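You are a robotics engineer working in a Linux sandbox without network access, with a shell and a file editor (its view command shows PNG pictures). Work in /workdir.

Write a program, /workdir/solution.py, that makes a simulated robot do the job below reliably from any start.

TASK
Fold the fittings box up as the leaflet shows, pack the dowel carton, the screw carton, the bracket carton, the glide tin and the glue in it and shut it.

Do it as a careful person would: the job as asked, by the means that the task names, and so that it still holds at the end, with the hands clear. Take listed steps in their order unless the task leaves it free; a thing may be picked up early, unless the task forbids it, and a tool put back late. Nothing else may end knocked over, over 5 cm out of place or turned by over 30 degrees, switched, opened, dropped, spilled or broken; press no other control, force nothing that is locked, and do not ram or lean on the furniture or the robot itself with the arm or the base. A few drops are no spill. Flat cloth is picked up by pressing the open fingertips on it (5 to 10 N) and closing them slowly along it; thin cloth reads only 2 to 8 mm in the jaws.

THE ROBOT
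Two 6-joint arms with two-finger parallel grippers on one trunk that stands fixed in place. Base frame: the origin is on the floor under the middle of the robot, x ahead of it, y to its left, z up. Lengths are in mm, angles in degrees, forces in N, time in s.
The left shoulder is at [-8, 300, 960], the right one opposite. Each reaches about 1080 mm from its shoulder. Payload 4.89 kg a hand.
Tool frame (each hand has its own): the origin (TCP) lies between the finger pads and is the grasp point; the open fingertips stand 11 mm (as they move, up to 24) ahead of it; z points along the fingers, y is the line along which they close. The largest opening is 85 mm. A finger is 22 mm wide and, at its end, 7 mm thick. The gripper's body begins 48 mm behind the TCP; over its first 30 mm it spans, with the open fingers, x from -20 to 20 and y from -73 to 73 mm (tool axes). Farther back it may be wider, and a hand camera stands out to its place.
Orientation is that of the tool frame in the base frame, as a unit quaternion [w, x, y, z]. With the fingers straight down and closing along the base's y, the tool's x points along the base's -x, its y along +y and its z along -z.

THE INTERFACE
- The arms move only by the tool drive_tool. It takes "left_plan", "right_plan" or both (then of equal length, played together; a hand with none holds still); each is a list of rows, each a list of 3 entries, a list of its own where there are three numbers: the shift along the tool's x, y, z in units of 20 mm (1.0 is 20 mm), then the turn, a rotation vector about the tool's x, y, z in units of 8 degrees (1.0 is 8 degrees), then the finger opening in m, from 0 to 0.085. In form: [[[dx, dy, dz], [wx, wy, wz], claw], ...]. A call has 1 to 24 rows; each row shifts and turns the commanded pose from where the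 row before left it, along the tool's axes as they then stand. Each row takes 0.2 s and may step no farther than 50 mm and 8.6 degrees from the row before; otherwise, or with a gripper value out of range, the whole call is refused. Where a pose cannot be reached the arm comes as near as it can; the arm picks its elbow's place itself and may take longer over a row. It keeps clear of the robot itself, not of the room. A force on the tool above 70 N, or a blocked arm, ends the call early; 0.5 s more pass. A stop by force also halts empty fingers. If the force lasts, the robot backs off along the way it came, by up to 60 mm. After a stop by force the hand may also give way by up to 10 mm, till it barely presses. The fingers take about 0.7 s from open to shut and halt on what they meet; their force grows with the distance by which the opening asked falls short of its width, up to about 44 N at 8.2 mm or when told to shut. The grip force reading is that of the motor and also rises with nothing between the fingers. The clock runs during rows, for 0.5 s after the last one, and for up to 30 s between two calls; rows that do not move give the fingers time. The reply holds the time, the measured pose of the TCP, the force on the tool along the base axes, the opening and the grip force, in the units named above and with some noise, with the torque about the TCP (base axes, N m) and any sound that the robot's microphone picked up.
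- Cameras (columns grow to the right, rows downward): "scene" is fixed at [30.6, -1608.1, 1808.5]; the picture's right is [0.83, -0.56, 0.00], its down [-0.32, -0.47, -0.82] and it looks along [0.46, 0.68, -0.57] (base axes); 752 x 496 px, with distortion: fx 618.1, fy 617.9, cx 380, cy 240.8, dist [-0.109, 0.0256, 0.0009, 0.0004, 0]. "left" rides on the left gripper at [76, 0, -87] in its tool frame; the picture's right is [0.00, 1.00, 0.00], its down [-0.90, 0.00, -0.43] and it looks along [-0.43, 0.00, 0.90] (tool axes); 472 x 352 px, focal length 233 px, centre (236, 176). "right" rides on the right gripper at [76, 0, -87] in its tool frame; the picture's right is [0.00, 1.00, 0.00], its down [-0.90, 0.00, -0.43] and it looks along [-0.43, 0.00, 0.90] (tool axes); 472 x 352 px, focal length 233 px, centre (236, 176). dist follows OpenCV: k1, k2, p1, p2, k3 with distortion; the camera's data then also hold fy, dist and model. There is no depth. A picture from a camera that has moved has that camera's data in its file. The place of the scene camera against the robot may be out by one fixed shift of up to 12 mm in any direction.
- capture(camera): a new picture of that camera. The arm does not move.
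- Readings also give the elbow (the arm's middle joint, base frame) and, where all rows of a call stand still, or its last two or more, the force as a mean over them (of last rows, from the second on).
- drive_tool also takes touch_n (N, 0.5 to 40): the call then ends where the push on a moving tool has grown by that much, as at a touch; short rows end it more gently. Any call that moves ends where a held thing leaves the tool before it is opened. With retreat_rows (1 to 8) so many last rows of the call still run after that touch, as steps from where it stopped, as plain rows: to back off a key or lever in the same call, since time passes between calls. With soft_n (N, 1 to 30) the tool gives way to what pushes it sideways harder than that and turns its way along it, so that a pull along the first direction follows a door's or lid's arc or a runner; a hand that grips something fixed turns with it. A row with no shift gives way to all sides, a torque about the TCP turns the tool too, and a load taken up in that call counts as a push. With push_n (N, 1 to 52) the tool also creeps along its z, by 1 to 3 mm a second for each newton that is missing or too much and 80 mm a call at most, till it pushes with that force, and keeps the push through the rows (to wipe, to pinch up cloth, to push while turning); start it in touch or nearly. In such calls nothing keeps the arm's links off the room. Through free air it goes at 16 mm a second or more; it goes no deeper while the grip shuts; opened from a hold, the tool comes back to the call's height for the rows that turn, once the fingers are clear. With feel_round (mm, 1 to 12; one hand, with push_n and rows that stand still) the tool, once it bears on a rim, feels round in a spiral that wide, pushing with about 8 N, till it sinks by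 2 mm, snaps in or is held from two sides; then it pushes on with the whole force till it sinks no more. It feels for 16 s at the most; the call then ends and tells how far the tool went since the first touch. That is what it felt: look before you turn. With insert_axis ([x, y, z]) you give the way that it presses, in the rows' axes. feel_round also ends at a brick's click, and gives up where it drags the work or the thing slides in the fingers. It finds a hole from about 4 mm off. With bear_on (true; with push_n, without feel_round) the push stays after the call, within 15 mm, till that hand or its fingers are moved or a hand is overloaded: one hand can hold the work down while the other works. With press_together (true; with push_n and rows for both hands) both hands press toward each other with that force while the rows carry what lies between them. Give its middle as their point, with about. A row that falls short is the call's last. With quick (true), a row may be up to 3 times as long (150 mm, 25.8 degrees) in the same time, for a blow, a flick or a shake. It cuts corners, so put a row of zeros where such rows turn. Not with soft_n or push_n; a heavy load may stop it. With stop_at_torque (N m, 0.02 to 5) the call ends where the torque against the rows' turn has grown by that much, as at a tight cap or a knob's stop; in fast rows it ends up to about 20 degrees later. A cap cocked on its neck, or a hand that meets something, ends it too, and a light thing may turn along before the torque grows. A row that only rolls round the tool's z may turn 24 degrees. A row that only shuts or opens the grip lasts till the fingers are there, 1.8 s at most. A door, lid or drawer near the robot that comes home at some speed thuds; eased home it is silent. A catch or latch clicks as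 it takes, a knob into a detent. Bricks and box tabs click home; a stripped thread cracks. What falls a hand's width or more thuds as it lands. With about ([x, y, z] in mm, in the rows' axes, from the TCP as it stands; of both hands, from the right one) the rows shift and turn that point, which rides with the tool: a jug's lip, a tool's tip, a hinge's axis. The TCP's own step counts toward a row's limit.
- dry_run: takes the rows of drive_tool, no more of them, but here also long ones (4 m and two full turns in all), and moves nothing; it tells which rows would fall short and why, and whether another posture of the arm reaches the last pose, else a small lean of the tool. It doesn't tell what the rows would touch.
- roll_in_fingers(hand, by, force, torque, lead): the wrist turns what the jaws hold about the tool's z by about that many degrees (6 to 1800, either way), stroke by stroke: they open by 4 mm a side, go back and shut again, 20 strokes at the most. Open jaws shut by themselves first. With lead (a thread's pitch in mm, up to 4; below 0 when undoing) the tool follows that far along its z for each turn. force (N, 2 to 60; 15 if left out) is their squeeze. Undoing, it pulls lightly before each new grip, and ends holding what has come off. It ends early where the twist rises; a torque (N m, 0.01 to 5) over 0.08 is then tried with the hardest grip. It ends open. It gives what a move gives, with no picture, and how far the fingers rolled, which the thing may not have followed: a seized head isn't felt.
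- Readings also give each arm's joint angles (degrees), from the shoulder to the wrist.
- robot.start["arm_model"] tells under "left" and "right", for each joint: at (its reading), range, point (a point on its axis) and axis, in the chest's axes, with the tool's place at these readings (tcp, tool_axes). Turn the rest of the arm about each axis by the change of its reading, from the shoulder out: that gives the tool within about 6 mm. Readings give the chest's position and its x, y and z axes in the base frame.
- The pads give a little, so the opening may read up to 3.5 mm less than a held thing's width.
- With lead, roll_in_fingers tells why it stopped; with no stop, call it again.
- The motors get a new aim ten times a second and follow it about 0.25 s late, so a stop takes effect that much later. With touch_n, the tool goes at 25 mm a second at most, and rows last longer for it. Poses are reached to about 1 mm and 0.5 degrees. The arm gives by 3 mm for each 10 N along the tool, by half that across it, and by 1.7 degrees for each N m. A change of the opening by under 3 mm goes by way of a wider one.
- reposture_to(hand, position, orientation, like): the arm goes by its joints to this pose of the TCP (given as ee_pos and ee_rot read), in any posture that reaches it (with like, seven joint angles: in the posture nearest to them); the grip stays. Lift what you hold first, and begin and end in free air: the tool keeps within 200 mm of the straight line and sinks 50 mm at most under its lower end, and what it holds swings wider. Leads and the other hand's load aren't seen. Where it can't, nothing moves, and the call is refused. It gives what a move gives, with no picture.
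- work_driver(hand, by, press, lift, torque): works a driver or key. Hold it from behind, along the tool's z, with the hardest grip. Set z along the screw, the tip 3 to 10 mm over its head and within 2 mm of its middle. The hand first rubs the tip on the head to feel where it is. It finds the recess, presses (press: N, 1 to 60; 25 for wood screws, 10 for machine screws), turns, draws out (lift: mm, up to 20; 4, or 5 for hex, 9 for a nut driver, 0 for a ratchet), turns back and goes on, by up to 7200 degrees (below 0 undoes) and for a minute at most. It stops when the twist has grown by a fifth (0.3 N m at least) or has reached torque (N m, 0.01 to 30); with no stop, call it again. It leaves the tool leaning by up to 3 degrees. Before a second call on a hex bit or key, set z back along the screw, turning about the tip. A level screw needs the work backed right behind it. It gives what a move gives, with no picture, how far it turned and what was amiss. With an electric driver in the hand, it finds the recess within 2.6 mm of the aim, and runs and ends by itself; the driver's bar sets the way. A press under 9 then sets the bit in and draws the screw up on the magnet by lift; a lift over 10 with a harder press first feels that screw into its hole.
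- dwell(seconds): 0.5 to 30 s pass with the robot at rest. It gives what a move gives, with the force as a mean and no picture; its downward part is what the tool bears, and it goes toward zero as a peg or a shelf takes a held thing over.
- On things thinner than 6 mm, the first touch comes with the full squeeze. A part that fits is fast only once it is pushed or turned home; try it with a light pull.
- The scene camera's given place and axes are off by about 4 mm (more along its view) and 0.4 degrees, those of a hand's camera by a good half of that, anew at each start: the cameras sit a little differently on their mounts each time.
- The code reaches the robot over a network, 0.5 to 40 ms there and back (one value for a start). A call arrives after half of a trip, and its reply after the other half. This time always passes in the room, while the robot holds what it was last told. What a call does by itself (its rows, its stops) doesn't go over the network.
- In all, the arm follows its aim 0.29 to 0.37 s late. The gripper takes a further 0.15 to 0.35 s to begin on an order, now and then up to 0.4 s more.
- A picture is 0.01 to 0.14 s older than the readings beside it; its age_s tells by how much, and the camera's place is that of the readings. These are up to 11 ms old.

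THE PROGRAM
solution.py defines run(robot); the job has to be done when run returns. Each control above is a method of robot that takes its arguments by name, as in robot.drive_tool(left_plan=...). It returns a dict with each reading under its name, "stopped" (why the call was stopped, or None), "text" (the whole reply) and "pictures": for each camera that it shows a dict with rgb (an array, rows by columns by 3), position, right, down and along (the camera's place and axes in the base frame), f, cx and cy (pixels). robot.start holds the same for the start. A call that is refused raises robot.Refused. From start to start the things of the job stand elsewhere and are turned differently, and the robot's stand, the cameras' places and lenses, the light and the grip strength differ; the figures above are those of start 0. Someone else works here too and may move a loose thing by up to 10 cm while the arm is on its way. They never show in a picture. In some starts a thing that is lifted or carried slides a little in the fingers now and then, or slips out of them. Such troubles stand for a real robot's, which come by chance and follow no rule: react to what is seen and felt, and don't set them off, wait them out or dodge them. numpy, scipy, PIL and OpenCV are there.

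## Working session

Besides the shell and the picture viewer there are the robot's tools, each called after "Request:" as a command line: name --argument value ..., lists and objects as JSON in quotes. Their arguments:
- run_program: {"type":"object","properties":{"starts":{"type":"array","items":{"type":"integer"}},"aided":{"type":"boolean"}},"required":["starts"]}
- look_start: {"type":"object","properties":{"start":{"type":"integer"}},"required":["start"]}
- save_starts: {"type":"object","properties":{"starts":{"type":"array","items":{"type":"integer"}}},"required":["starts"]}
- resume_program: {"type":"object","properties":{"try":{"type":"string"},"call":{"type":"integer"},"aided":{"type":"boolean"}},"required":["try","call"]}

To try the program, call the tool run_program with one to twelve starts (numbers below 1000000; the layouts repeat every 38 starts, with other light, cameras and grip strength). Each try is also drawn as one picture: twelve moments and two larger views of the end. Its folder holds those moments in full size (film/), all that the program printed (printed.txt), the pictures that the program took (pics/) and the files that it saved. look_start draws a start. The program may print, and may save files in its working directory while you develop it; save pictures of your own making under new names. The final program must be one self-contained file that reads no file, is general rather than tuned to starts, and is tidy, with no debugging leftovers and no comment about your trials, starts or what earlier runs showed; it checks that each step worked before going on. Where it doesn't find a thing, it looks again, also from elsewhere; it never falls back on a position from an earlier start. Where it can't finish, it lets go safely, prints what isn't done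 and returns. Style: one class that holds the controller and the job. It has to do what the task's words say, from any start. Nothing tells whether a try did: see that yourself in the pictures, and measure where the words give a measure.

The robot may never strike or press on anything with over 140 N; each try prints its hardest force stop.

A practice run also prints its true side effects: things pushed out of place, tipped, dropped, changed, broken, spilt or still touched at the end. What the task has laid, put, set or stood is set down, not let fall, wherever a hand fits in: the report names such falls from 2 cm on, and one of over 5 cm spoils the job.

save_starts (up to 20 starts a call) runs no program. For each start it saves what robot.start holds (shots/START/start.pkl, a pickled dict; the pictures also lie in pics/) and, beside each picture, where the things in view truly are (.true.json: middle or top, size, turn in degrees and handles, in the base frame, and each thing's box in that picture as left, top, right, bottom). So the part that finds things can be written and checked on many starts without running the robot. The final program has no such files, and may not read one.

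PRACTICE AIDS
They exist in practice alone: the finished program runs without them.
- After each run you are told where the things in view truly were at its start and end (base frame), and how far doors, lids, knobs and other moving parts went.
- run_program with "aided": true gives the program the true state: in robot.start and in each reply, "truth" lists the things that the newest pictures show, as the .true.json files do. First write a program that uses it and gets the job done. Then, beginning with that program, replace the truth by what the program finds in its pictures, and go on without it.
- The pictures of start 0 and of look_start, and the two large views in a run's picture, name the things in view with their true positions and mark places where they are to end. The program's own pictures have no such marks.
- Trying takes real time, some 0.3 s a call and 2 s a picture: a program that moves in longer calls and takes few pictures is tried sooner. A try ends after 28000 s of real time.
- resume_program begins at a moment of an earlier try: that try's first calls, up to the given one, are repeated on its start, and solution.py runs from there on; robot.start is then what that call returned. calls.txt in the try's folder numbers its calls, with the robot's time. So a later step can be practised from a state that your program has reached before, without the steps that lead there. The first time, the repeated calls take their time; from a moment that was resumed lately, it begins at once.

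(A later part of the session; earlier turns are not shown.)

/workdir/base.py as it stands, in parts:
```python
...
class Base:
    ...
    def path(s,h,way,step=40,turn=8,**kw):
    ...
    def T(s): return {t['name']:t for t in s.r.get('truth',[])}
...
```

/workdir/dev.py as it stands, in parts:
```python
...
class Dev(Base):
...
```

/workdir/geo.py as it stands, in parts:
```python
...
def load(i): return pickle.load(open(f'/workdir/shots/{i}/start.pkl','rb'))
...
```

View /workdir/v/a.png

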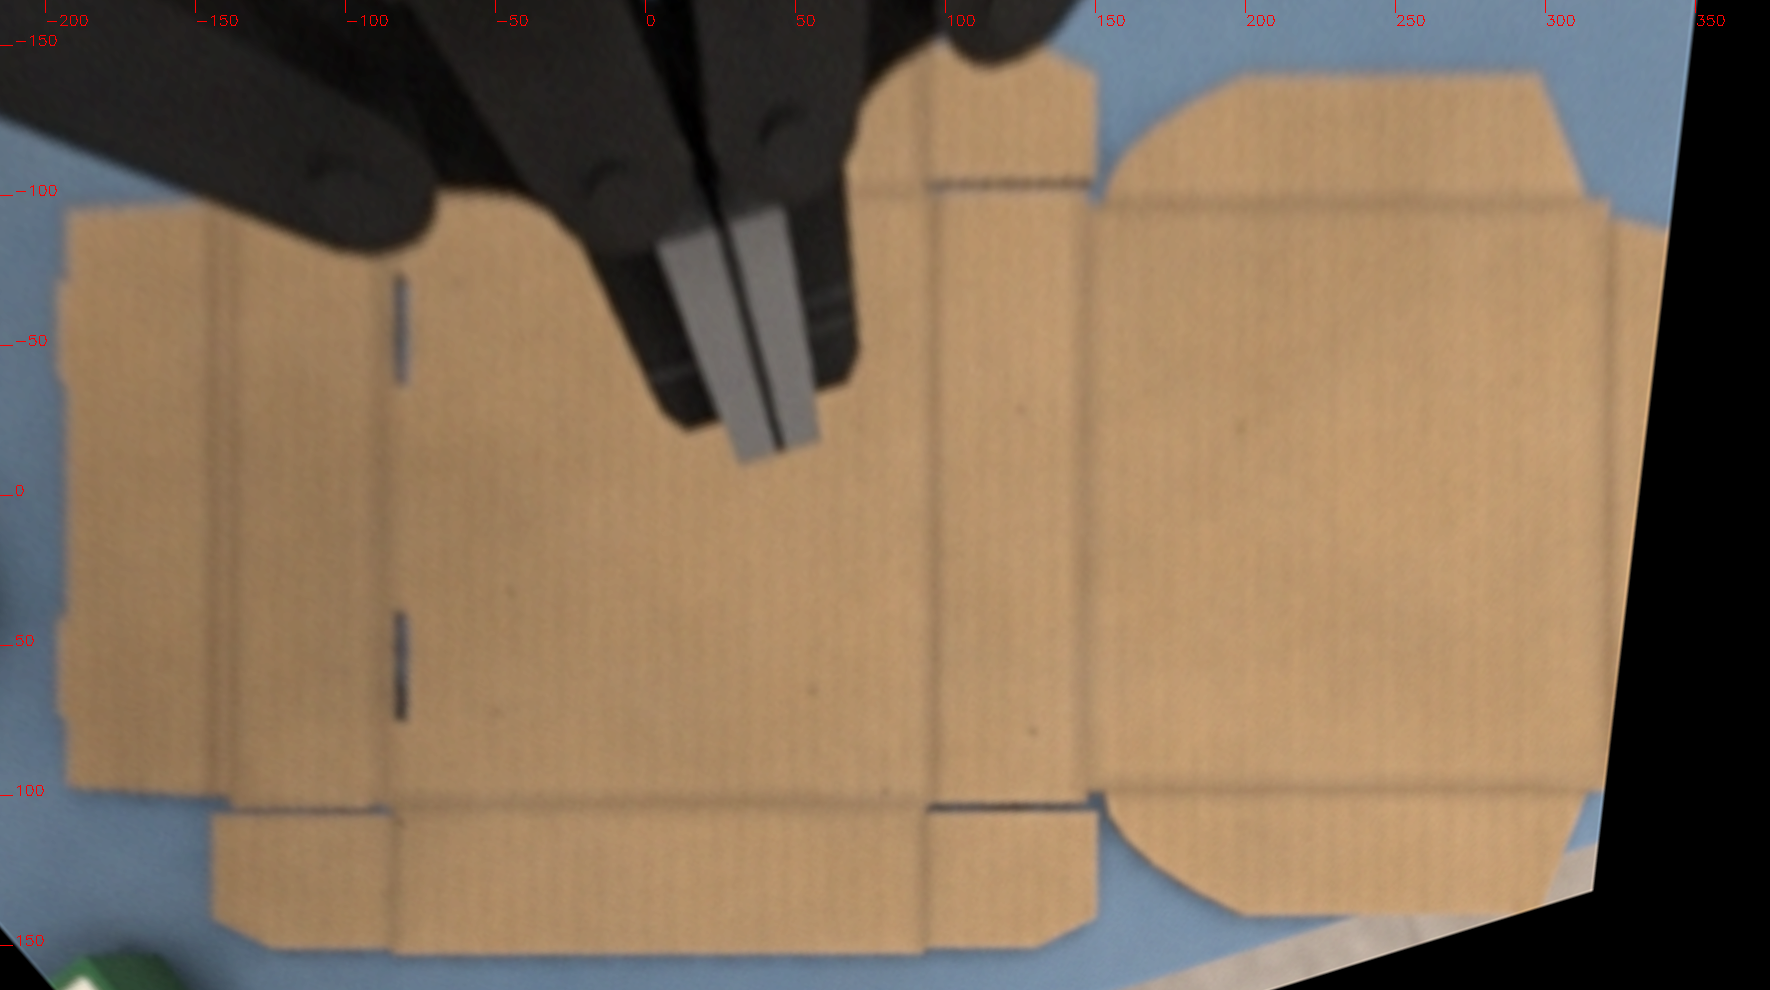

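```bash
mkdir -p /workdir/src; cd /workdir/src; cat > p0_head.py <<'E'
"""Fold the fittings box, pack the five fittings into it and shut it.

Lengths are in mm and angles in degrees. Box axes: the origin lies on the table under the
middle of the floor panel, X runs along the hinge of the lid, Y toward the lid, Z up.
"""
import cv2
import numpy as np
from scipy.optimize import least_squares
from scipy.spatial.transform import Rotation

HANDS = ('left', 'right')
EX, EY, UP = np.eye(3)
TABLE = 740.0
CARD = 3.0
ARM_FOOT = {'left': np.array([60.0, 420.0]), 'right': np.array([60.0, -420.0])}
ARM_JOINTS = [0, 1, 3, 4, 5, 6]
FINGERS_DOWN = np.diag([-1.0, 1.0, -1.0])

# Colours as (log red/green, log blue/green), measured from the colour of the blue table top.
COLOURS = {'table': (0.0, 0.0), 'card': (0.38, -0.45), 'white': (0.21, -0.2),
           'blue': (-0.2, 0.24), 'green': (-0.2, -0.45), 'red': (1.1, -0.27),
           'orange': (0.95, -0.8), 'yellow': (0.42, -1.4)}

# Colour, size and place in the box (long side along X), in the order of packing.
ITEMS = {'bracket carton': ('red', (50, 44, 28), (58, 42)),
         'dowel carton': ('green', (66, 44, 26), (47, -36)),
         'glide tin': ('yellow', (43, 43, 22), (2, 42)),
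         'screw carton': ('blue', (58, 40, 24), (-57, 42)),
         'glue': ('orange', (55, 34, 20), (-42, -36))}
NOZZLE = 25

# The map of the table: its corner, the side of a cell and the number of cells along x and y.
MAP_CORNER, CELL, MAP_SHAPE = np.array([400.0, -1400.0]), 5.0, (170, 350)


def mirrored(half):
    return half + [(-x, y) for x, y in half[::-1]]


def box_panels():
    """For each panel: its parent, a point on its crease, the crease's axis, its outline."""
    panels = {
        'floor': (None, (0, 0), (1, 0), mirrored([(101.5, -91.5), (101.5, 91.5)])),
        'front wall': ('floor', (0, -91.5), (-1, 0), mirrored([(101.5, -141.5), (101.5, -91.5)])),
        'wall top': ('front wall', (0, -141.5), (-1, 0), mirrored([(98.5, -148.3), (98.5, -141.5)])),
        'inner wall': ('wall top', (0, -148.3), (-1, 0), mirrored([(96, -196.5), (98.5, -148.3)])),
        'back wall': ('floor', (0, 91.5), (1, 0), mirrored([(101.5, 91.5), (101.5, 141.5)])),
        'lid': ('back wall', (0, 141.5), (1, 0), mirrored([(97.5, 141.5), (97.5, 314.5)])),
        'flap': ('lid', (0, 314.5), (1, 0), mirrored([(92, 314.5), (80, 356.5)]))}
    ear = [(103.8, 88.2), (149, 88.2), (149, 126), (139, 146.7), (103.8, 146.7)]
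    wing = [(97.2, 148.5), (109, 152.5), (123, 165), (139, 193.5), (139, 292), (97.2, 307)]
    for s in (1, -1):
        panels['side', s] = ('floor', (101.5 * s, 0), (0, -s), [
            (101.5 * s, -88.2), (151.4 * s, -88.2), (151.4 * s, 88.2), (101.5 * s, 88.2)])
        panels['front ear', s] = (('side', s), (0, -88.2), (-1, 0), [(s * x, -y) for x, y in ear])
        panels['back ear', s] = (('side', s), (0, 88.2), (1, 0), [(s * x, y) for x, y in ear])
        panels['wing', s] = ('lid', (97.2 * s, 0), (0, -s), [(s * x, y) for x, y in wing])
        panels['tab', s] = ('inner wall', (0, -196.5), (-1, 0), [
            (38 * s, -196.5), (73 * s, -196.5), (72 * s, -199.7), (39 * s, -199.7)])
    return panels


PANELS = box_panels()


def sin(angle):
    return np.sin(np.radians(angle))


def cos(angle):
    return np.cos(np.radians(angle))


def wrap(angle, period=360):
    return (angle + period / 2) % period - period / 2


def unit(v):
    return np.asarray(v, float) / np.linalg.norm(v)


def bearing(v):
    return np.degrees(np.arctan2(v[1], v[0]))


def level(angle):
    return np.array([cos(angle), sin(angle), 0.0])


def spin(vector):
    """The matrix of a rotation vector in degrees."""
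    return cv2.Rodrigues(np.radians(np.asarray(vector, float)))[0]


def frame(z, y):
    """Tool axes with this z, and with y as near to the given one as it can be."""
    z = unit(z)
    y = unit(np.asarray(y, float) - z * (z @ y))
    return np.column_stack([np.cross(y, z), y, z])


def lean(toward, angle, x):
    """Tool axes that point down and by an angle toward a side, with x near the given one."""
    z = np.asarray(toward, float) * sin(angle) - UP * cos(angle)
    return frame(z, np.cross(z, x))


def split_turn(axes):
    """Tool axes as a lean (a level rotation vector) and a heading, in one vector."""
    side = np.cross(-UP, axes[:, 2])
    size = np.linalg.norm(side)
    swing = side / max(size, 1e-12) * np.degrees(np.arctan2(size, -axes[2, 2]))
    return np.array([swing[0], swing[1], bearing(-spin(-swing) @ axes[:, 0])])


def join_turn(turn):
    return spin([turn[0], turn[1], 0]) @ spin(UP * turn[2]) @ FINGERS_DOWN


def tip_length(opening):
    """How far the fingertips stand ahead of the TCP."""
    return np.sqrt(57.5 ** 2 - (opening / 2 - 5.7) ** 2) - 33


def placed(points, pose):
    """Points of a thing at pose (x, y, yaw) on the table, in the base frame."""
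    return np.asarray(points, float) @ spin(UP * pose[2]).T + [pose[0], pose[1], TABLE]


def panel_frames(angles):
    """The turn and shift of every panel from where it lies in the flat blank."""
    frames = {None: (np.eye(3), np.zeros(3))}
    for name, (parent, point, axis, _) in PANELS.items():
        turn, shift = frames[parent]
        own, point = spin(np.r_[axis, 0] * angles.get(name, 0)), np.r_[point, CARD / 2]
        frames[name] = turn @ own, shift + turn @ (point - own @ point)
    return frames


def on_lid(point, wall, lid):
    turn, shift = panel_frames({'back wall': wall, 'lid': lid})['lid']
    return turn @ point + shift


def prism(outline, height):
    return np.array([(x, y, z) for z in (0, height) for x, y in outline], float)


def along_outline(outline, spacing):
    """Points along the edges of an outline, and the direction of the edge at each."""
    points, ways = [], []
    for a, b in zip(np.array(outline, float), np.roll(outline, -1, 0)):
        count = int(round(np.linalg.norm(b - a) / spacing))
        points += [a + (b - a) * (k + 0.5) / count for k in range(count)]
        ways += [unit(b - a)] * count
    return np.array(points), np.array(ways)


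def sample(image, pixels):
    """Values of an image between its pixels; zero outside it."""
    pixels = np.asarray(pixels, np.float32)
    grid = pixels.reshape(len(pixels), -1, 2)
    return cv2.remap(image, grid, None, cv2.INTER_LINEAR).reshape(pixels.shape[:-1])


def paint(image, pixels):
    """Fill the convex hull of some points."""
    points = np.clip(pixels * 16, -3e5, 3e5).round().astype(np.int32)
    cv2.fillConvexPoly(image, cv2.convexHull(points), 1, shift=4)


def project(view, points):
    seen = (np.asarray(points, float) - view['eye']) @ view['axes']
    flat = seen[..., :2] / np.maximum(seen[..., 2:], 5)
    square = np.minimum((flat ** 2).sum(-1, keepdims=True), 1)
    k1, k2 = view['radial']
    return flat * (1 + k1 * square + k2 * square ** 2) * view['f'] + view['centre']


def backproject(view, pixel, height):
    """The point at a height over the table that a pixel shows."""
    flat = (np.asarray(pixel) - view['centre']) / view['f']
    ray = view['axes'] @ np.r_[flat / (1 + view['radial'][0] * flat @ flat), 1]
    return view['eye'] + ray * (TABLE + height - view['eye'][2]) / min(ray[2], -1e-3)


def climb(score, start, steps, rounds=4):
    """A local maximum of score, found with steps that are halved in each round."""
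    best, top, steps = np.array(start, float), score(start), np.diag(np.array(steps, float))
    for _ in range(rounds):
        gained = True
        while gained:
            gained = False
            for step in np.vstack([steps, -steps]):
                value = score(best + step)
                if value > top:
                    best, top, gained = best + step, value, True
        steps /= 2
    return best, top


class Trouble(Exception):
    """A step did not work."""


class BoxPacker:
    """The controller of both arms, what the cameras tell, and the job."""

    def __init__(self, robot):
        self.robot = robot
        self.reading = dict(robot.start)
        self.arm_model = robot.start['arm_model']
        self.aim = {hand: self.pose(hand) for hand in HANDS}
        self.claw = {hand: min(85.0, self.width(hand)) for hand in HANDS}
        self.table_colour = {}
        self.mount_error = {camera: np.zeros(6) for camera in (*HANDS, 'scene')}
        self.box = None
        self.angles = {}
        self.items = {}
        self.packed = []
        self.holding = None
        self.edge = self.table_ends = self.leaflet_gap = self.table_gap = None
E
cat > p2_vision.py <<'E'

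    # ---------------------------------------------------------------- pictures

    def look(self, camera):
        picture = self.robot.capture(camera=camera)['pictures'][camera]
        return self.read_picture(camera, picture, self.claw.get(camera))

    def read_picture(self, camera, picture, opening):
        """A view: the camera's geometry and, pixel by pixel, which colour it shows."""
        rgb = cv2.GaussianBlur(picture['rgb'].astype(np.float32), (0, 0), 0.6) + 4
        log = np.log(rgb)
        chroma = log[..., ::2] - log[..., 1:2]
        clear = rgb.max(2) > 24
        if opening is not None:
            row, column = np.indices(clear.shape)
            aside = np.abs(column - picture['cx']) - 1.85 * opening / 2
            below = row - (196 + opening / 7)
            clear &= (row < 335) & ((below < 0) | (aside < -12 - below / 8) |
                                    (aside > np.maximum(40 + below / 2, 2 * below - 2)))
        table, light = self.colour_of_table(camera, chroma[clear], log[..., 1][clear])
        chroma -= table
        distance = np.array([np.hypot(chroma[..., 0] - a, chroma[..., 1] - b)
                             for a, b in COLOURS.values()])
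        nearest = distance.argmin(0)
        view = {name: ((nearest == k) & clear).astype(np.float32) for k, name in enumerate(COLOURS)}
        view['white'] *= log[..., 1] > light + 0.15
        view.update(camera=camera, clear=clear.astype(np.float32), light=log[..., 1] - light,
                    warmth=(rgb[..., 0] / np.exp(table[0]) - rgb[..., 2] / np.exp(table[1])),
                    f=np.array([picture['f'], picture.get('fy', picture['f'])]),
                    centre=np.array([picture['cx'], picture['cy']]),
                    radial=picture.get('dist', (0, 0))[:2],
                    given=(np.array(picture['position'], float), np.column_stack(
                        [picture['right'], picture['down'], picture['along']])))
        view.update(self.mounted(view, self.mount_error[camera]))
        return view

    def colour_of_table(self, camera, chroma, light):
        """The colour and brightness of the table top, the bluest large surface in view."""
        if camera not in self.table_colour:
            counts, reds, blues = np.histogram2d(*chroma.T, bins=100, range=[(-1.5, 1.5)] * 2)
            counts = cv2.GaussianBlur(counts, (0, 0), 1)
            peaks = np.argwhere((counts == cv2.dilate(counts, np.ones((5, 5))))
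                                & (counts > 0.06 * counts.max()))
            red, blue = max(peaks, key=lambda peak: peak[1] - peak[0])
            self.table_colour[camera] = np.array([reds[red], blues[blue]]) + 0.015
        colour = self.table_colour[camera]
        for _ in range(3):
            near = np.linalg.norm(chroma - colour, axis=1) < 0.08
            if near.sum() < 500:
                return colour, np.median(light) - 0.25
            colour = chroma[near].mean(0)
        return colour, np.median(light[near])

    @staticmethod
    def mounted(view, error):
        """The place and axes of a view's camera with a shift and a turn on its mount."""
        eye, axes = view['given']
        return {'eye': eye + axes @ error[:3], 'axes': axes @ spin(error[3:]), 'f': view['f'],
                'centre': view['centre'], 'radial': view['radial']}

    # ---------------------------------------------------------------- the table

    def map_table(self, views):
        """Find the table's edges and how far each spot on it is from them and the leaflet."""
        cells = MAP_CORNER + np.moveaxis(np.indices(MAP_SHAPE), 0, -1) * CELL
        cells = np.dstack([cells, np.full(MAP_SHAPE, TABLE)])
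        blue, white = (sum(sample(view[colour], project(view, cells)) for view in views)
                       for colour in ('table', 'white'))
        blue = cv2.morphologyEx((blue > 0.5).astype(np.uint8), cv2.MORPH_OPEN, np.ones((5, 5)))
        rows = np.flatnonzero(blue.sum(1) > 30)
        columns = np.flatnonzero(blue.sum(0) > 15)
        if len(rows) < 40:
            raise Trouble('the table is not in view')
        self.edge = MAP_CORNER[0] + CELL * rows[0]
        self.table_ends = MAP_CORNER[1] + CELL * columns[[0, -1]]
        top = np.zeros(MAP_SHAPE, np.uint8)
        top[rows[0]:-1, columns[0]:columns[-1] + 1] = 1
        white = ((white > 0.5) & (top > 0) & (blue == 0)).astype(np.uint8)
        white = cv2.morphologyEx(white, cv2.MORPH_CLOSE, np.ones((3, 3)))
        _, labels, sizes, _ = cv2.connectedComponentsWithStats(white)
        leaflet = (sizes[labels, cv2.CC_STAT_AREA] > 8000 / CELL ** 2) & (labels > 0)
        leaflet = np.maximum.accumulate(leaflet, axis=0)
        self.leaflet_gap, self.table_gap = (
            CELL * cv2.distanceTransform(free.astype(np.uint8), cv2.DIST_L2, 5)
            for free in (~leaflet, top))

    @staticmethod
    def read_map(grid, points):
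        index = ((np.asarray(points)[..., :2] - MAP_CORNER) / CELL).round().astype(int)
        index = np.clip(index, 0, np.array(MAP_SHAPE) - 1)
        return grid[index[..., 0], index[..., 1]]

    # ---------------------------------------------------------------- the box

    @staticmethod
    def silhouette(view, pose, angles, zoom=1):
        frames = panel_frames(angles)
        image = np.zeros(np.array(view['card'].shape) * zoom, np.uint8)
        for name, panel in PANELS.items():
            turn, shift = frames[name]
            corners = placed(prism(panel[3], CARD) @ turn.T + shift, pose)
            if ((corners - view['eye']) @ view['axes'][:, 2]).min() > 5:
                paint(image, (project(view, corners) + 0.5) * zoom - 0.5)
        return image

    def overlap(self, views, pose, angles):
        """How many more card pixels than table pixels the box would cover."""
        return sum(float(((view['card'] - view['table'])
                          * self.silhouette(view, pose, angles)).sum()) for view in views)

    def search_blank(self, views):
        """The pose of the flat blank, wherever it lies, to a few millimetres."""
        cells = MAP_CORNER + np.moveaxis(np.indices(MAP_SHAPE), 0, -1) * CELL
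        cells = np.dstack([cells, np.full(MAP_SHAPE, TABLE + CARD)])
        card, seen = (sum(sample(view[layer], project(view, cells)) for view in views)
                      for layer in ('card', 'clear'))
        likeness = (2 * card - seen) / np.maximum(seen, 1) * (self.leaflet_gap > 0)
        found = []
        for yaw in range(0, 360, 3):
            shape = np.zeros((161, 161), np.uint8)
            for panel in PANELS.values():
                paint(shape, placed(prism(panel[3], 0), (0, 0, yaw))[:, 1::-1] / CELL + 80)
            score = cv2.filter2D(likeness, -1, (shape / shape.sum()).astype(np.float32),
                                 borderType=cv2.BORDER_CONSTANT)
            index = np.unravel_index(score.argmax(), score.shape)
            found.append((score.max(), *cells[index][:2], yaw))
        score, *pose = max(found)
        return np.array(pose) if score > 0.6 else None

    def outline_matches(self, view, pose, angles, reach):
        """Points of the box's outline, and where card gives way to table near each of them."""
        frames, zoom = panel_frames(angles), 3
        covered = self.silhouette(view, pose, angles, zoom).astype(np.float32)
        offsets = np.arange(-reach - 4, reach + 4.1, 0.5)
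        matches = []
        for name, panel in PANELS.items():
            points, ways = along_outline(panel[3], 7)
            points = np.vstack([np.c_[points, np.full(len(points), z)] for z in (0, 0, CARD, CARD)])
            ways = np.vstack([np.c_[ways, np.zeros(len(ways))] * s for s in (1, -1, 1, -1)])
            turn, shift = frames[name]
            pixels, ahead = (project(view, placed(p @ turn.T + shift, pose))
                             for p in (points, points + ways))
            length = np.linalg.norm(ahead - pixels, axis=1, keepdims=True)
            normals = (ahead - pixels)[:, ::-1] * [1, -1] / np.maximum(length, 1e-9)
            keep = (sample(view['clear'], pixels) > 0.9) & (length[:, 0] > 0.15)
            for out in (0.7, 3):
                keep &= sample(covered, (pixels + out * normals + 0.5) * zoom - 0.5) < 0.5
            if not keep.any():
                continue
            points, pixels, normals = points[keep], pixels[keep], normals[keep]
            line = pixels[:, None] + offsets[:, None] * normals[:, None]
            warmth = sample(view['warmth'], line)
            drop = (warmth[:, 6:-10] - warmth[:, 10:-6]) * (
                (sample(view['card'], line)[:, 2:-14] > 0.5)
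                & (sample(view['table'], line)[:, 15:-1] > 0.5))
            at = (drop / (1 + (offsets[8:-8] / reach) ** 2)).argmax(1)
            rows = np.flatnonzero(drop[np.arange(len(at)), at] > 3)
            window = at[rows, None] + np.arange(2, 15)
            slope = np.maximum(-np.diff(warmth[rows[:, None], window]), 0) ** 2
            offset = (slope * (offsets[window[:, :-1]] + 0.25)).sum(1) / slope.sum(1)
            matches.append((name, points[rows], normals[rows],
                            pixels[rows] + offset[:, None] * normals[rows]))
        return matches

    def fit_box(self, views, pose, angles, reaches=(10, 5, 3), slack=3.0, calibrate=False):
        """Fit the box's pose and raised panels, and if asked the cameras' mounts, to the views.

        Gives the pose, the angles and how many outline points agree with them.
        """
        raised = [name for name, angle in angles.items() if angle]
        cameras = sorted({view['camera'] for view in views}) if calibrate else []
        first = np.r_[pose, [angles[name] for name in raised], np.zeros(6 * len(cameras))]
        spread = np.r_[12, 12, 5, np.full(len(raised), slack), ([3] * 3 + [0.3] * 3) * len(cameras)]

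        def unpack(values):
            mounts = dict(zip(cameras, values[3 + len(raised):].reshape(-1, 6)))
            return values[:3], dict(zip(raised, values[3:])), [
                self.mounted(view, mounts.get(view['camera'], self.mount_error[view['camera']]))
                for view in views], mounts

        def misses(values):
            place, bends, optics, _ = unpack(values)
            frames, errors = panel_frames(bends), [np.zeros(0)]
            for lens, found in zip(optics, matches):
                if found:
                    points = np.vstack([p @ frames[n][0].T + frames[n][1] for n, p, _, _ in found])
                    normals, targets = (np.vstack([match[k] for match in found]) for k in (2, 3))
                    errors.append(((project(lens, placed(points, place)) - targets) * normals).sum(1))
            return np.concatenate(errors)

        def costs(values):
            soft = reach / 4
            return np.r_[soft * np.arcsinh(misses(values) / soft), (values - first) / spread]

        values = first
        for reach in reaches:
            place, bends, optics, _ = unpack(values)
            matches = [self.outline_matches({**view, **lens}, place, bends, reach)
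                       for view, lens in zip(views, optics)]
            values = least_squares(costs, values, x_scale=spread, max_nfev=12, ftol=1e-4).x
        place, bends, optics, mounts = unpack(values)
        self.mount_error.update(mounts)
        for view, lens in zip(views, optics):
            view.update(lens)
        return place, bends, int((np.abs(misses(values)) < 1.2).sum())

    def measure_angle(self, views, name, low, high):
        """The angle of one crease that best explains the views."""
        angles = np.arange(low, high + 1, 3.0)
        scores = [self.overlap(views, self.box, {**self.angles, name: a}) for a in angles]
        return angles[np.argmax(scores)]

    # ---------------------------------------------------------------- the fittings

    @staticmethod
    def item_parts(name, size):
        """The convex parts of an item that lies with this length, width and height."""
        length, width, height = size
        if name == 'glide tin':
            disc = [(cos(a), sin(a)) for a in range(0, 360, 20)]
            if width == length:
                return [prism(np.array(disc) * length / 2, height)]
            return [np.array([(x * length / 2, y, (z + 1) * height / 2)
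                              for x, z in disc for y in (-width / 2, width / 2)])]
        body = prism(mirrored([(length / 2, -width / 2), (length / 2, width / 2)]), height)
        if name != 'glue':
            return [body]
        middle = UP * height / 2
        body = np.vstack([body - np.sign(body - middle) * 4 * (1 - axis) for axis in np.eye(3)])
        return [body, np.array([middle + (length / 2 + x, r * cos(a), r * sin(a))
                                for x, r in ((0, 7), (NOZZLE, 2)) for a in range(0, 360, 60)])]

    def fit_item(self, view, name, spot, floor, sizes):
        """The pose and size of an item near a spot that best explain the view, with a score."""
        colour, zoom = ITEMS[name][0], 2
        around = project(view, np.r_[spot[:2], TABLE + floor] + prism(mirrored([(70, -70), (70, 70)]), 45))
        low = np.clip(around.min(0), 0, np.array(view['card'].shape[::-1]) - 2).astype(int)
        high = np.maximum(around.max(0).astype(int), low + 2)
        own, white, clear = (cv2.resize(view[layer][low[1]:high[1], low[0]:high[0]], None, fx=zoom, fy=zoom)
                             for layer in (colour, 'white', 'clear'))
        likeness = 2 * (own + white) - clear
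        fits = []
        for size in sizes:
            parts = self.item_parts(name, size)

            def cover(pose):
                image = np.zeros(own.shape, np.uint8)
                for part in parts:
                    paint(image, (project(view, placed(part + UP * floor, pose)) - low + 0.5) * zoom - 0.5)
                return image

            def score(pose):
                return cv2.sumElems(likeness * cover(pose))[0]

            turns = range(0, 360 if name == 'glue' else 180 if size[0] != size[1] else 1, 30)
            rough = max((climb(score, (*spot[:2], yaw), (6, 6, 10), 1) for yaw in turns),
                        key=lambda fit: fit[1])
            pose, top = climb(score, rough[0], (3, 3, 5))
            image = cover(pose)
            area = max(image.sum(), 1)
            if (own * image).sum() > 0.03 * area:
                fits.append((top, {'pose': pose, 'size': size, 'floor': floor, 'match': top / area,
                                   'seen': (clear * image).sum() / area}))
        return max(fits, key=lambda fit: fit[0])[1] if fits else None

    def find_item(self, view, name, near=None, tipped=False):
        """The item as this view shows it on the table or in the box, or None."""
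        colour, size, _ = ITEMS[name]
        sizes = [size]
        if tipped:
            sizes.append((size[0], size[2], size[1]))
        blobs = cv2.morphologyEx(view[colour].astype(np.uint8), cv2.MORPH_CLOSE, np.ones((5, 5)))
        count, _, stats, middles = cv2.connectedComponentsWithStats(blobs)
        fits = []
        for k in sorted(range(1, count), key=lambda k: -stats[k, cv2.CC_STAT_AREA]):
            spot = backproject(view, middles[k], 0.7 * size[2])
            if (stats[k, cv2.CC_STAT_AREA] < 4 or self.read_map(self.table_gap, spot) == 0
                    or (near is not None and np.linalg.norm(spot[:2] - near[:2]) > 150)):
                continue
            floor = CARD if self.box is not None and self.on_floor_panel(spot) else 0.0
            fits.append(self.fit_item(view, name, spot, floor, sizes))
            if len(fits) == 3:
                break
        fits = [fit for fit in fits if fit and fit['match'] > 0.3 and fit['seen'] > 0.8]
        return max(fits, key=lambda fit: fit['match']) if fits else None

    def on_floor_panel(self, point):
        return bool((np.abs(self.in_box(point)[:2]) < (101, 91)).all())

    def in_box(self, point):
        return (point - np.r_[self.box[:2], TABLE]) @ spin(UP * self.box[2])
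E
cat > /workdir/tv.py <<'E'
import sys,time,pickle; sys.path.insert(0,'/workdir')
import numpy as np
src=open('/workdir/src/p0_head.py').read()+open('/workdir/src/p2_vision.py').read()
exec(src)
np.set_printoptions(precision=2,suppress=True,linewidth=200)
import dev
def truebox(T):
    import io,contextlib
    b=dev.Dev.__new__(dev.Dev); b.flat=True; b.T=lambda:T
    with contextlib.redirect_stdout(io.StringIO()): b.truebox()
    return np.r_[b.O[:2],b.yaw]
def blank():
    b=BoxPacker.__new__(BoxPacker); b.table_colour={}; b.mount_error={c:np.zeros(6) for c in ('left','right','scene')}; b.box=None; b.angles={}; b.items={}; b.packed=[]
    return b
if __name__=='__main__':
  for k in (0,2,7,25,29,34):
    d=pickle.load(open(f'/workdir/runs/043_start{k}/data.pkl','rb')); b=blank(); T=d['truth']
    t0=time.time(); V=[b.read_picture('right',s['pic'],0 if s['tag']=='blank' else 85) for s in d['shots']]
    t1=time.time(); b.map_table(V[:3]); p=b.search_blank(V[:3]); t2=time.time(); tb=truebox(T)
    p1,_,n1=b.fit_box(V[:3],p,{}); t3=time.time()
    p2,_,n2=b.fit_box(V[:3]+V[8:],p1,{},calibrate=True); t4=time.time()
    print(k,'edge',b.edge,b.table_ends,'search',p-tb,'fit',p1-tb,n1,'cal',p2-tb,n2,b.mount_error['right'],np.diff([t0,t1,t2,t3,t4]))
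    print('   single',[(b.fit_box([v],p2+[3,3,1],{})[0]-tb).round(1).tolist() for v in V[8:]])
    V=[b.read_picture('right',s['pic'],0 if s['tag']=='blank' else 85) for s in d['shots']]
    for i,n in enumerate(dev.ITEMS):
        o=''
        for v in (V[1],V[2],V[3+i]):
            t0=time.time(); f=b.find_item(v,n); t=T[n]
            if f is None: o+=' | none'; continue
            e=f['pose']-[*t['centre'][:2],t['yaw']]; e[2]=wrap(e[2],180)*(n!='glide tin'); e[:2]=(spin(-UP*t['yaw'])@np.r_[e[:2],0])[:2]
            o+=f" | {e.round(1)} m{f['match']:.2f} {time.time()-t0:.1f}s"
        print('  ',n[:5],o)
E
cd /workdir; python3 tv.py
```

```text
0 edge 605.0 [-1125.    75.] search [-4.3 -0.7  1. ] fit [ 0.6 -2.4 -0.2] 557 cal [-0.8  0.1 -0. ] 1036 [ 0.1 -2.  -4.6 -0.3  0.3 -0.1] [0.8 1.  0.3 0.5]
   single [[-0.8, 0.1, -0.0], [-1.2, 1.1, -0.1], [-0.7, 0.4, -0.1]]
   dowel  | [-3.7 -1.   1. ] m0.39 0.0s | [ 0.5  0.7 -1.5] m0.39 0.1s | [-0.6  1.1  0.4] m0.77 0.1s
   screw  | [ 0.5 -0.1 -1. ] m0.43 0.0s | [ 0.4 -2.4  6.5] m0.60 0.0s | [ 0.3 -0.6 -1. ] m0.78 0.0s
   brack  | [2.4 2.1 9. ] m0.45 0.0s | [-0.2 -1.2 -1. ] m0.52 0.0s | [ 1.5 -0.4  0.9] m0.80 0.2s
   glide  | [0.7 0.1 0. ] m0.65 0.0s | [ 2. -0.  0.] m0.67 0.0s | [3.  0.7 0. ] m0.71 0.0s
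   glue  | none | none | [-13.3  -0.9   0.6] m0.72 0.3s
2 edge 650.0 [-1075.   140.] search [-0.3 -1.3 -1.3] fit [0.5 2.9 0.2] 515 cal [0.6 0.6 0.1] 790 [-0.3  0.1  2.8  0.1 -0.2  0.1] [0.7 0.9 0.2 0.4]
   single [[0.2, -0.0, 0.1], [0.8, 0.9, 0.0], [1.1, 1.1, 0.0]]
   dowel  | [-0.6 -0.3  0.2] m0.74 0.0s | [-0.3 -2.   0.2] m0.88 0.0s | [-0.5 -0.4  0.2] m0.92 0.1s
   screw  | [  1.3   2.4 -13.5] m0.30 0.0s | none | [-1.7  0.4  0.2] m0.69 0.1s
   brack  | [-0.3  1.5 -9.5] m0.55 0.0s | [-2.1 -2.1  4.2] m0.53 0.1s | [-1.7 -1.8 -0.1] m0.78 0.1s
   glide  | none | [-2.9  4.3 -0. ] m0.52 0.0s | [-3.6  1.8 -0. ] m0.51 0.0s
   glue  | none | none | [-15.2  -7.1   8.5] m0.58 0.4s
7 edge 600.0 [-1120.    90.] search [-0.3  1.6 -1.8] fit [0.4 2.5 0.2] 490 cal [ 1.   0.3 -0. ] 848 [-0.  -0.7  1.4 -0.1 -0.2  0.1] [0.7 0.8 0.2 0.6]
   single [[1.2, 0.8, 0.0], [1.4, 0.4, -0.1], [0.8, 0.3, -0.0]]
   dowel  | [-2.4  0.7  0.8] m0.62 0.0s | [0.4 2.6 2. ] m0.80 0.0s | [-0.6  0.6 -1.1] m0.88 0.1s
   screw  | [-2.  -0.3  4.2] m0.54 0.0s | none | [-2.2  0.3 -0.8] m0.77 0.2s
   brack  | none | [-0.2  4.3 -1.5] m0.37 0.1s | [-0.   0.8 -0.2] m0.75 0.3s
   glide  | [-0.1  0.8 -0. ] m0.62 0.0s | [-0.3  2.6 -0. ] m0.62 0.0s | [-2.5  0.9 -0. ] m0.71 0.0s
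   glue  | none | [-14.6  -1.5   1. ] m0.35 0.1s | [-15.2  -0.5  -0.2] m0.58 0.4s
25 edge 645.0 [-1130.    80.] search [-1.  -3.7 -1. ] fit [-3.  -3.8 -0.1] 586 cal [-0.8  0.6 -0.1] 1025 [ 3.5  0.4  2.4 -0.1  0.1  0.2] [0.7 0.8 0.2 0.6]
   single [[-1.0, 0.2, -0.0], [-0.7, 0.9, -0.1], [-0.5, 0.3, -0.1]]
   dowel  | [-1.3  3.1 -1.4] m0.49 0.1s | [-0.4  1.7 -2. ] m0.80 0.0s | [ 1.   0.8 -0.1] m0.91 0.1s
   screw  | none | [ 0.   2.5 -4. ] m0.41 0.0s | [0.3 1.5 0.4] m0.74 0.1s
   brack  | none | [-1.1  2.7 -3. ] m0.35 0.1s | [-1.6  1.  -0.5] m0.77 0.1s
   glide  | none | none | [ 1.3 -0.5 -0. ] m0.69 0.0s
   glue  | none | none | [-12.1  -1.1   1.5] m0.63 0.2s
29 edge 650.0 [-1075.   135.] search [-2.3 -1.  -0.9] fit [-1.6 -1.1 -0. ] 666 cal [-0.7  0.   0. ] 1105 [ 0.8  0.3  2.8  0.1  0.  -0.1] [0.6 0.8 0.2 0.5]
   single [[-0.8, -0.3, 0.1], [-0.7, 0.8, 0.1], [-0.3, -0.7, -0.1]]
   dowel  | [-0.1  3.7  1.6] m0.35 0.1s | [-0.4  1.5 -4. ] m0.71 0.0s | [0.3 0.  0.4] m0.87 0.1s
   screw  | none | none | [ 1.1  1.9 -0.2] m0.46 0.1s
   brack  | [-2.5  3.7 28. ] m0.30 0.0s | [ 0.1 -0.6  3. ] m0.53 0.0s | [1.5 0.3 1.1] m0.82 0.1s
   glide  | [-0.8  1.6 -0. ] m0.59 0.0s | [-0.2  1.3 -0. ] m0.63 0.0s | [-2.7 -0.4 -0. ] m0.66 0.0s
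   glue  | none | [-13.5  -0.1   0. ] m0.44 0.2s | [-11.9   0.2   1.2] m0.75 0.1s
34 edge 600.0 [-1120.    80.] search [-4.8  2.1  0.9] fit [-2.2  1.   0.3] 570 cal [-0.7  0.7  0. ] 1019 [ 0.4  0.1 -2.7 -0.2 -0.1  0.2] [0.7 1.  0.2 0.5]
   single [[-0.6, 1.0, 0.0], [-0.4, 0.8, 0.0], [-0.7, 0.6, 0.1]]
   dowel  | [ 0.4 -1.4  0. ] m0.76 0.0s | [-0.2  2.1 -1.2] m0.70 0.0s | [-0.3 -0.4  0. ] m0.85 0.1s
   screw  | [ -6.9  12.6 -27.5] m0.41 0.0s | [-0.9  1.4  0.6] m0.59 0.1s | [-0.2  0.7  0.6] m0.73 0.1s
   brack  | [-2.4 -2.8 84. ] m0.90 0.1s | [-0.2  2.  -3.5] m0.34 0.1s | [-0.5 -0.3 -0.4] m0.80 0.1s
   glide  | [ 2.1  1.9 -0. ] m0.52 0.0s | [ 1.9 -0.5  0. ] m0.49 0.0s | [ 2.1 -0.4  0. ] m0.71 0.0s
   glue  | none | none | [-11.9   0.1   0. ] m0.76 0.3s
```

```bash
cd /workdir; cat > tv2.py <<'E'
from tv import *
PAL={'table':(90,60,30),'card':(60,110,150),'white':(255,255,255),'blue':(255,0,0),'green':(0,200,0),'red':(0,0,255),'orange':(0,140,255),'yellow':(0,255,255)}
def cls(v):
    return sum(v[k][...,None]*np.array(c) for k,c in PAL.items()).astype(np.uint8)
def overlay(im,b,v,n,f,S,low):
    for part in b.item_parts(n,f['size']):
        px=((project(v,placed(part+UP*f['floor'],f['pose']))-low+.5)*S-.5).round().astype(np.int32)
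        cv2.polylines(im,[cv2.convexHull(px)],True,(255,0,255),1)
if __name__=='__main__':
  rows=[]
  for k in (2,25,29):
    d=pickle.load(open(f'/workdir/runs/043_start{k}/data.pkl','rb')); b=blank(); T=d['truth']
    V=[b.read_picture('right',s['pic'],0 if s['tag']=='blank' else 85) for s in d['shots']]
    b.map_table(V[:3]); p=b.search_blank(V[:3]); b.fit_box(V[:3]+V[8:],p,{},calibrate=True)
    V=[b.read_picture('right',s['pic'],0 if s['tag']=='blank' else 85) for s in d['shots']]
    for far in (1,0):
      r=[]
      for i,n in enumerate(dev.ITEMS):
        j=2 if far else 3+i; v=V[j]; R=24 if far else 48; S=192//(2*R)
        c=project(v,T[n]['centre']).astype(int); low=np.maximum(c-R,0); sl=np.s_[low[1]:low[1]+2*R,low[0]:low[0]+2*R]
        a=cv2.resize(np.clip(d['shots'][j]['pic']['rgb'][sl][:,:,::-1]*1.4,0,255).astype(np.uint8),(192,192),interpolation=cv2.INTER_CUBIC)
        f=b.find_item(v,n)
        if f: overlay(a,b,v,n,f,S,low)
        r+=[a,cv2.resize(cls(v)[sl],(192,192),interpolation=0)]
      rows.append(np.hstack(r))
  cv2.imwrite('v/a.png',np.vstack(rows))
E
python3 tv2.py
```

```text
(no output)
```

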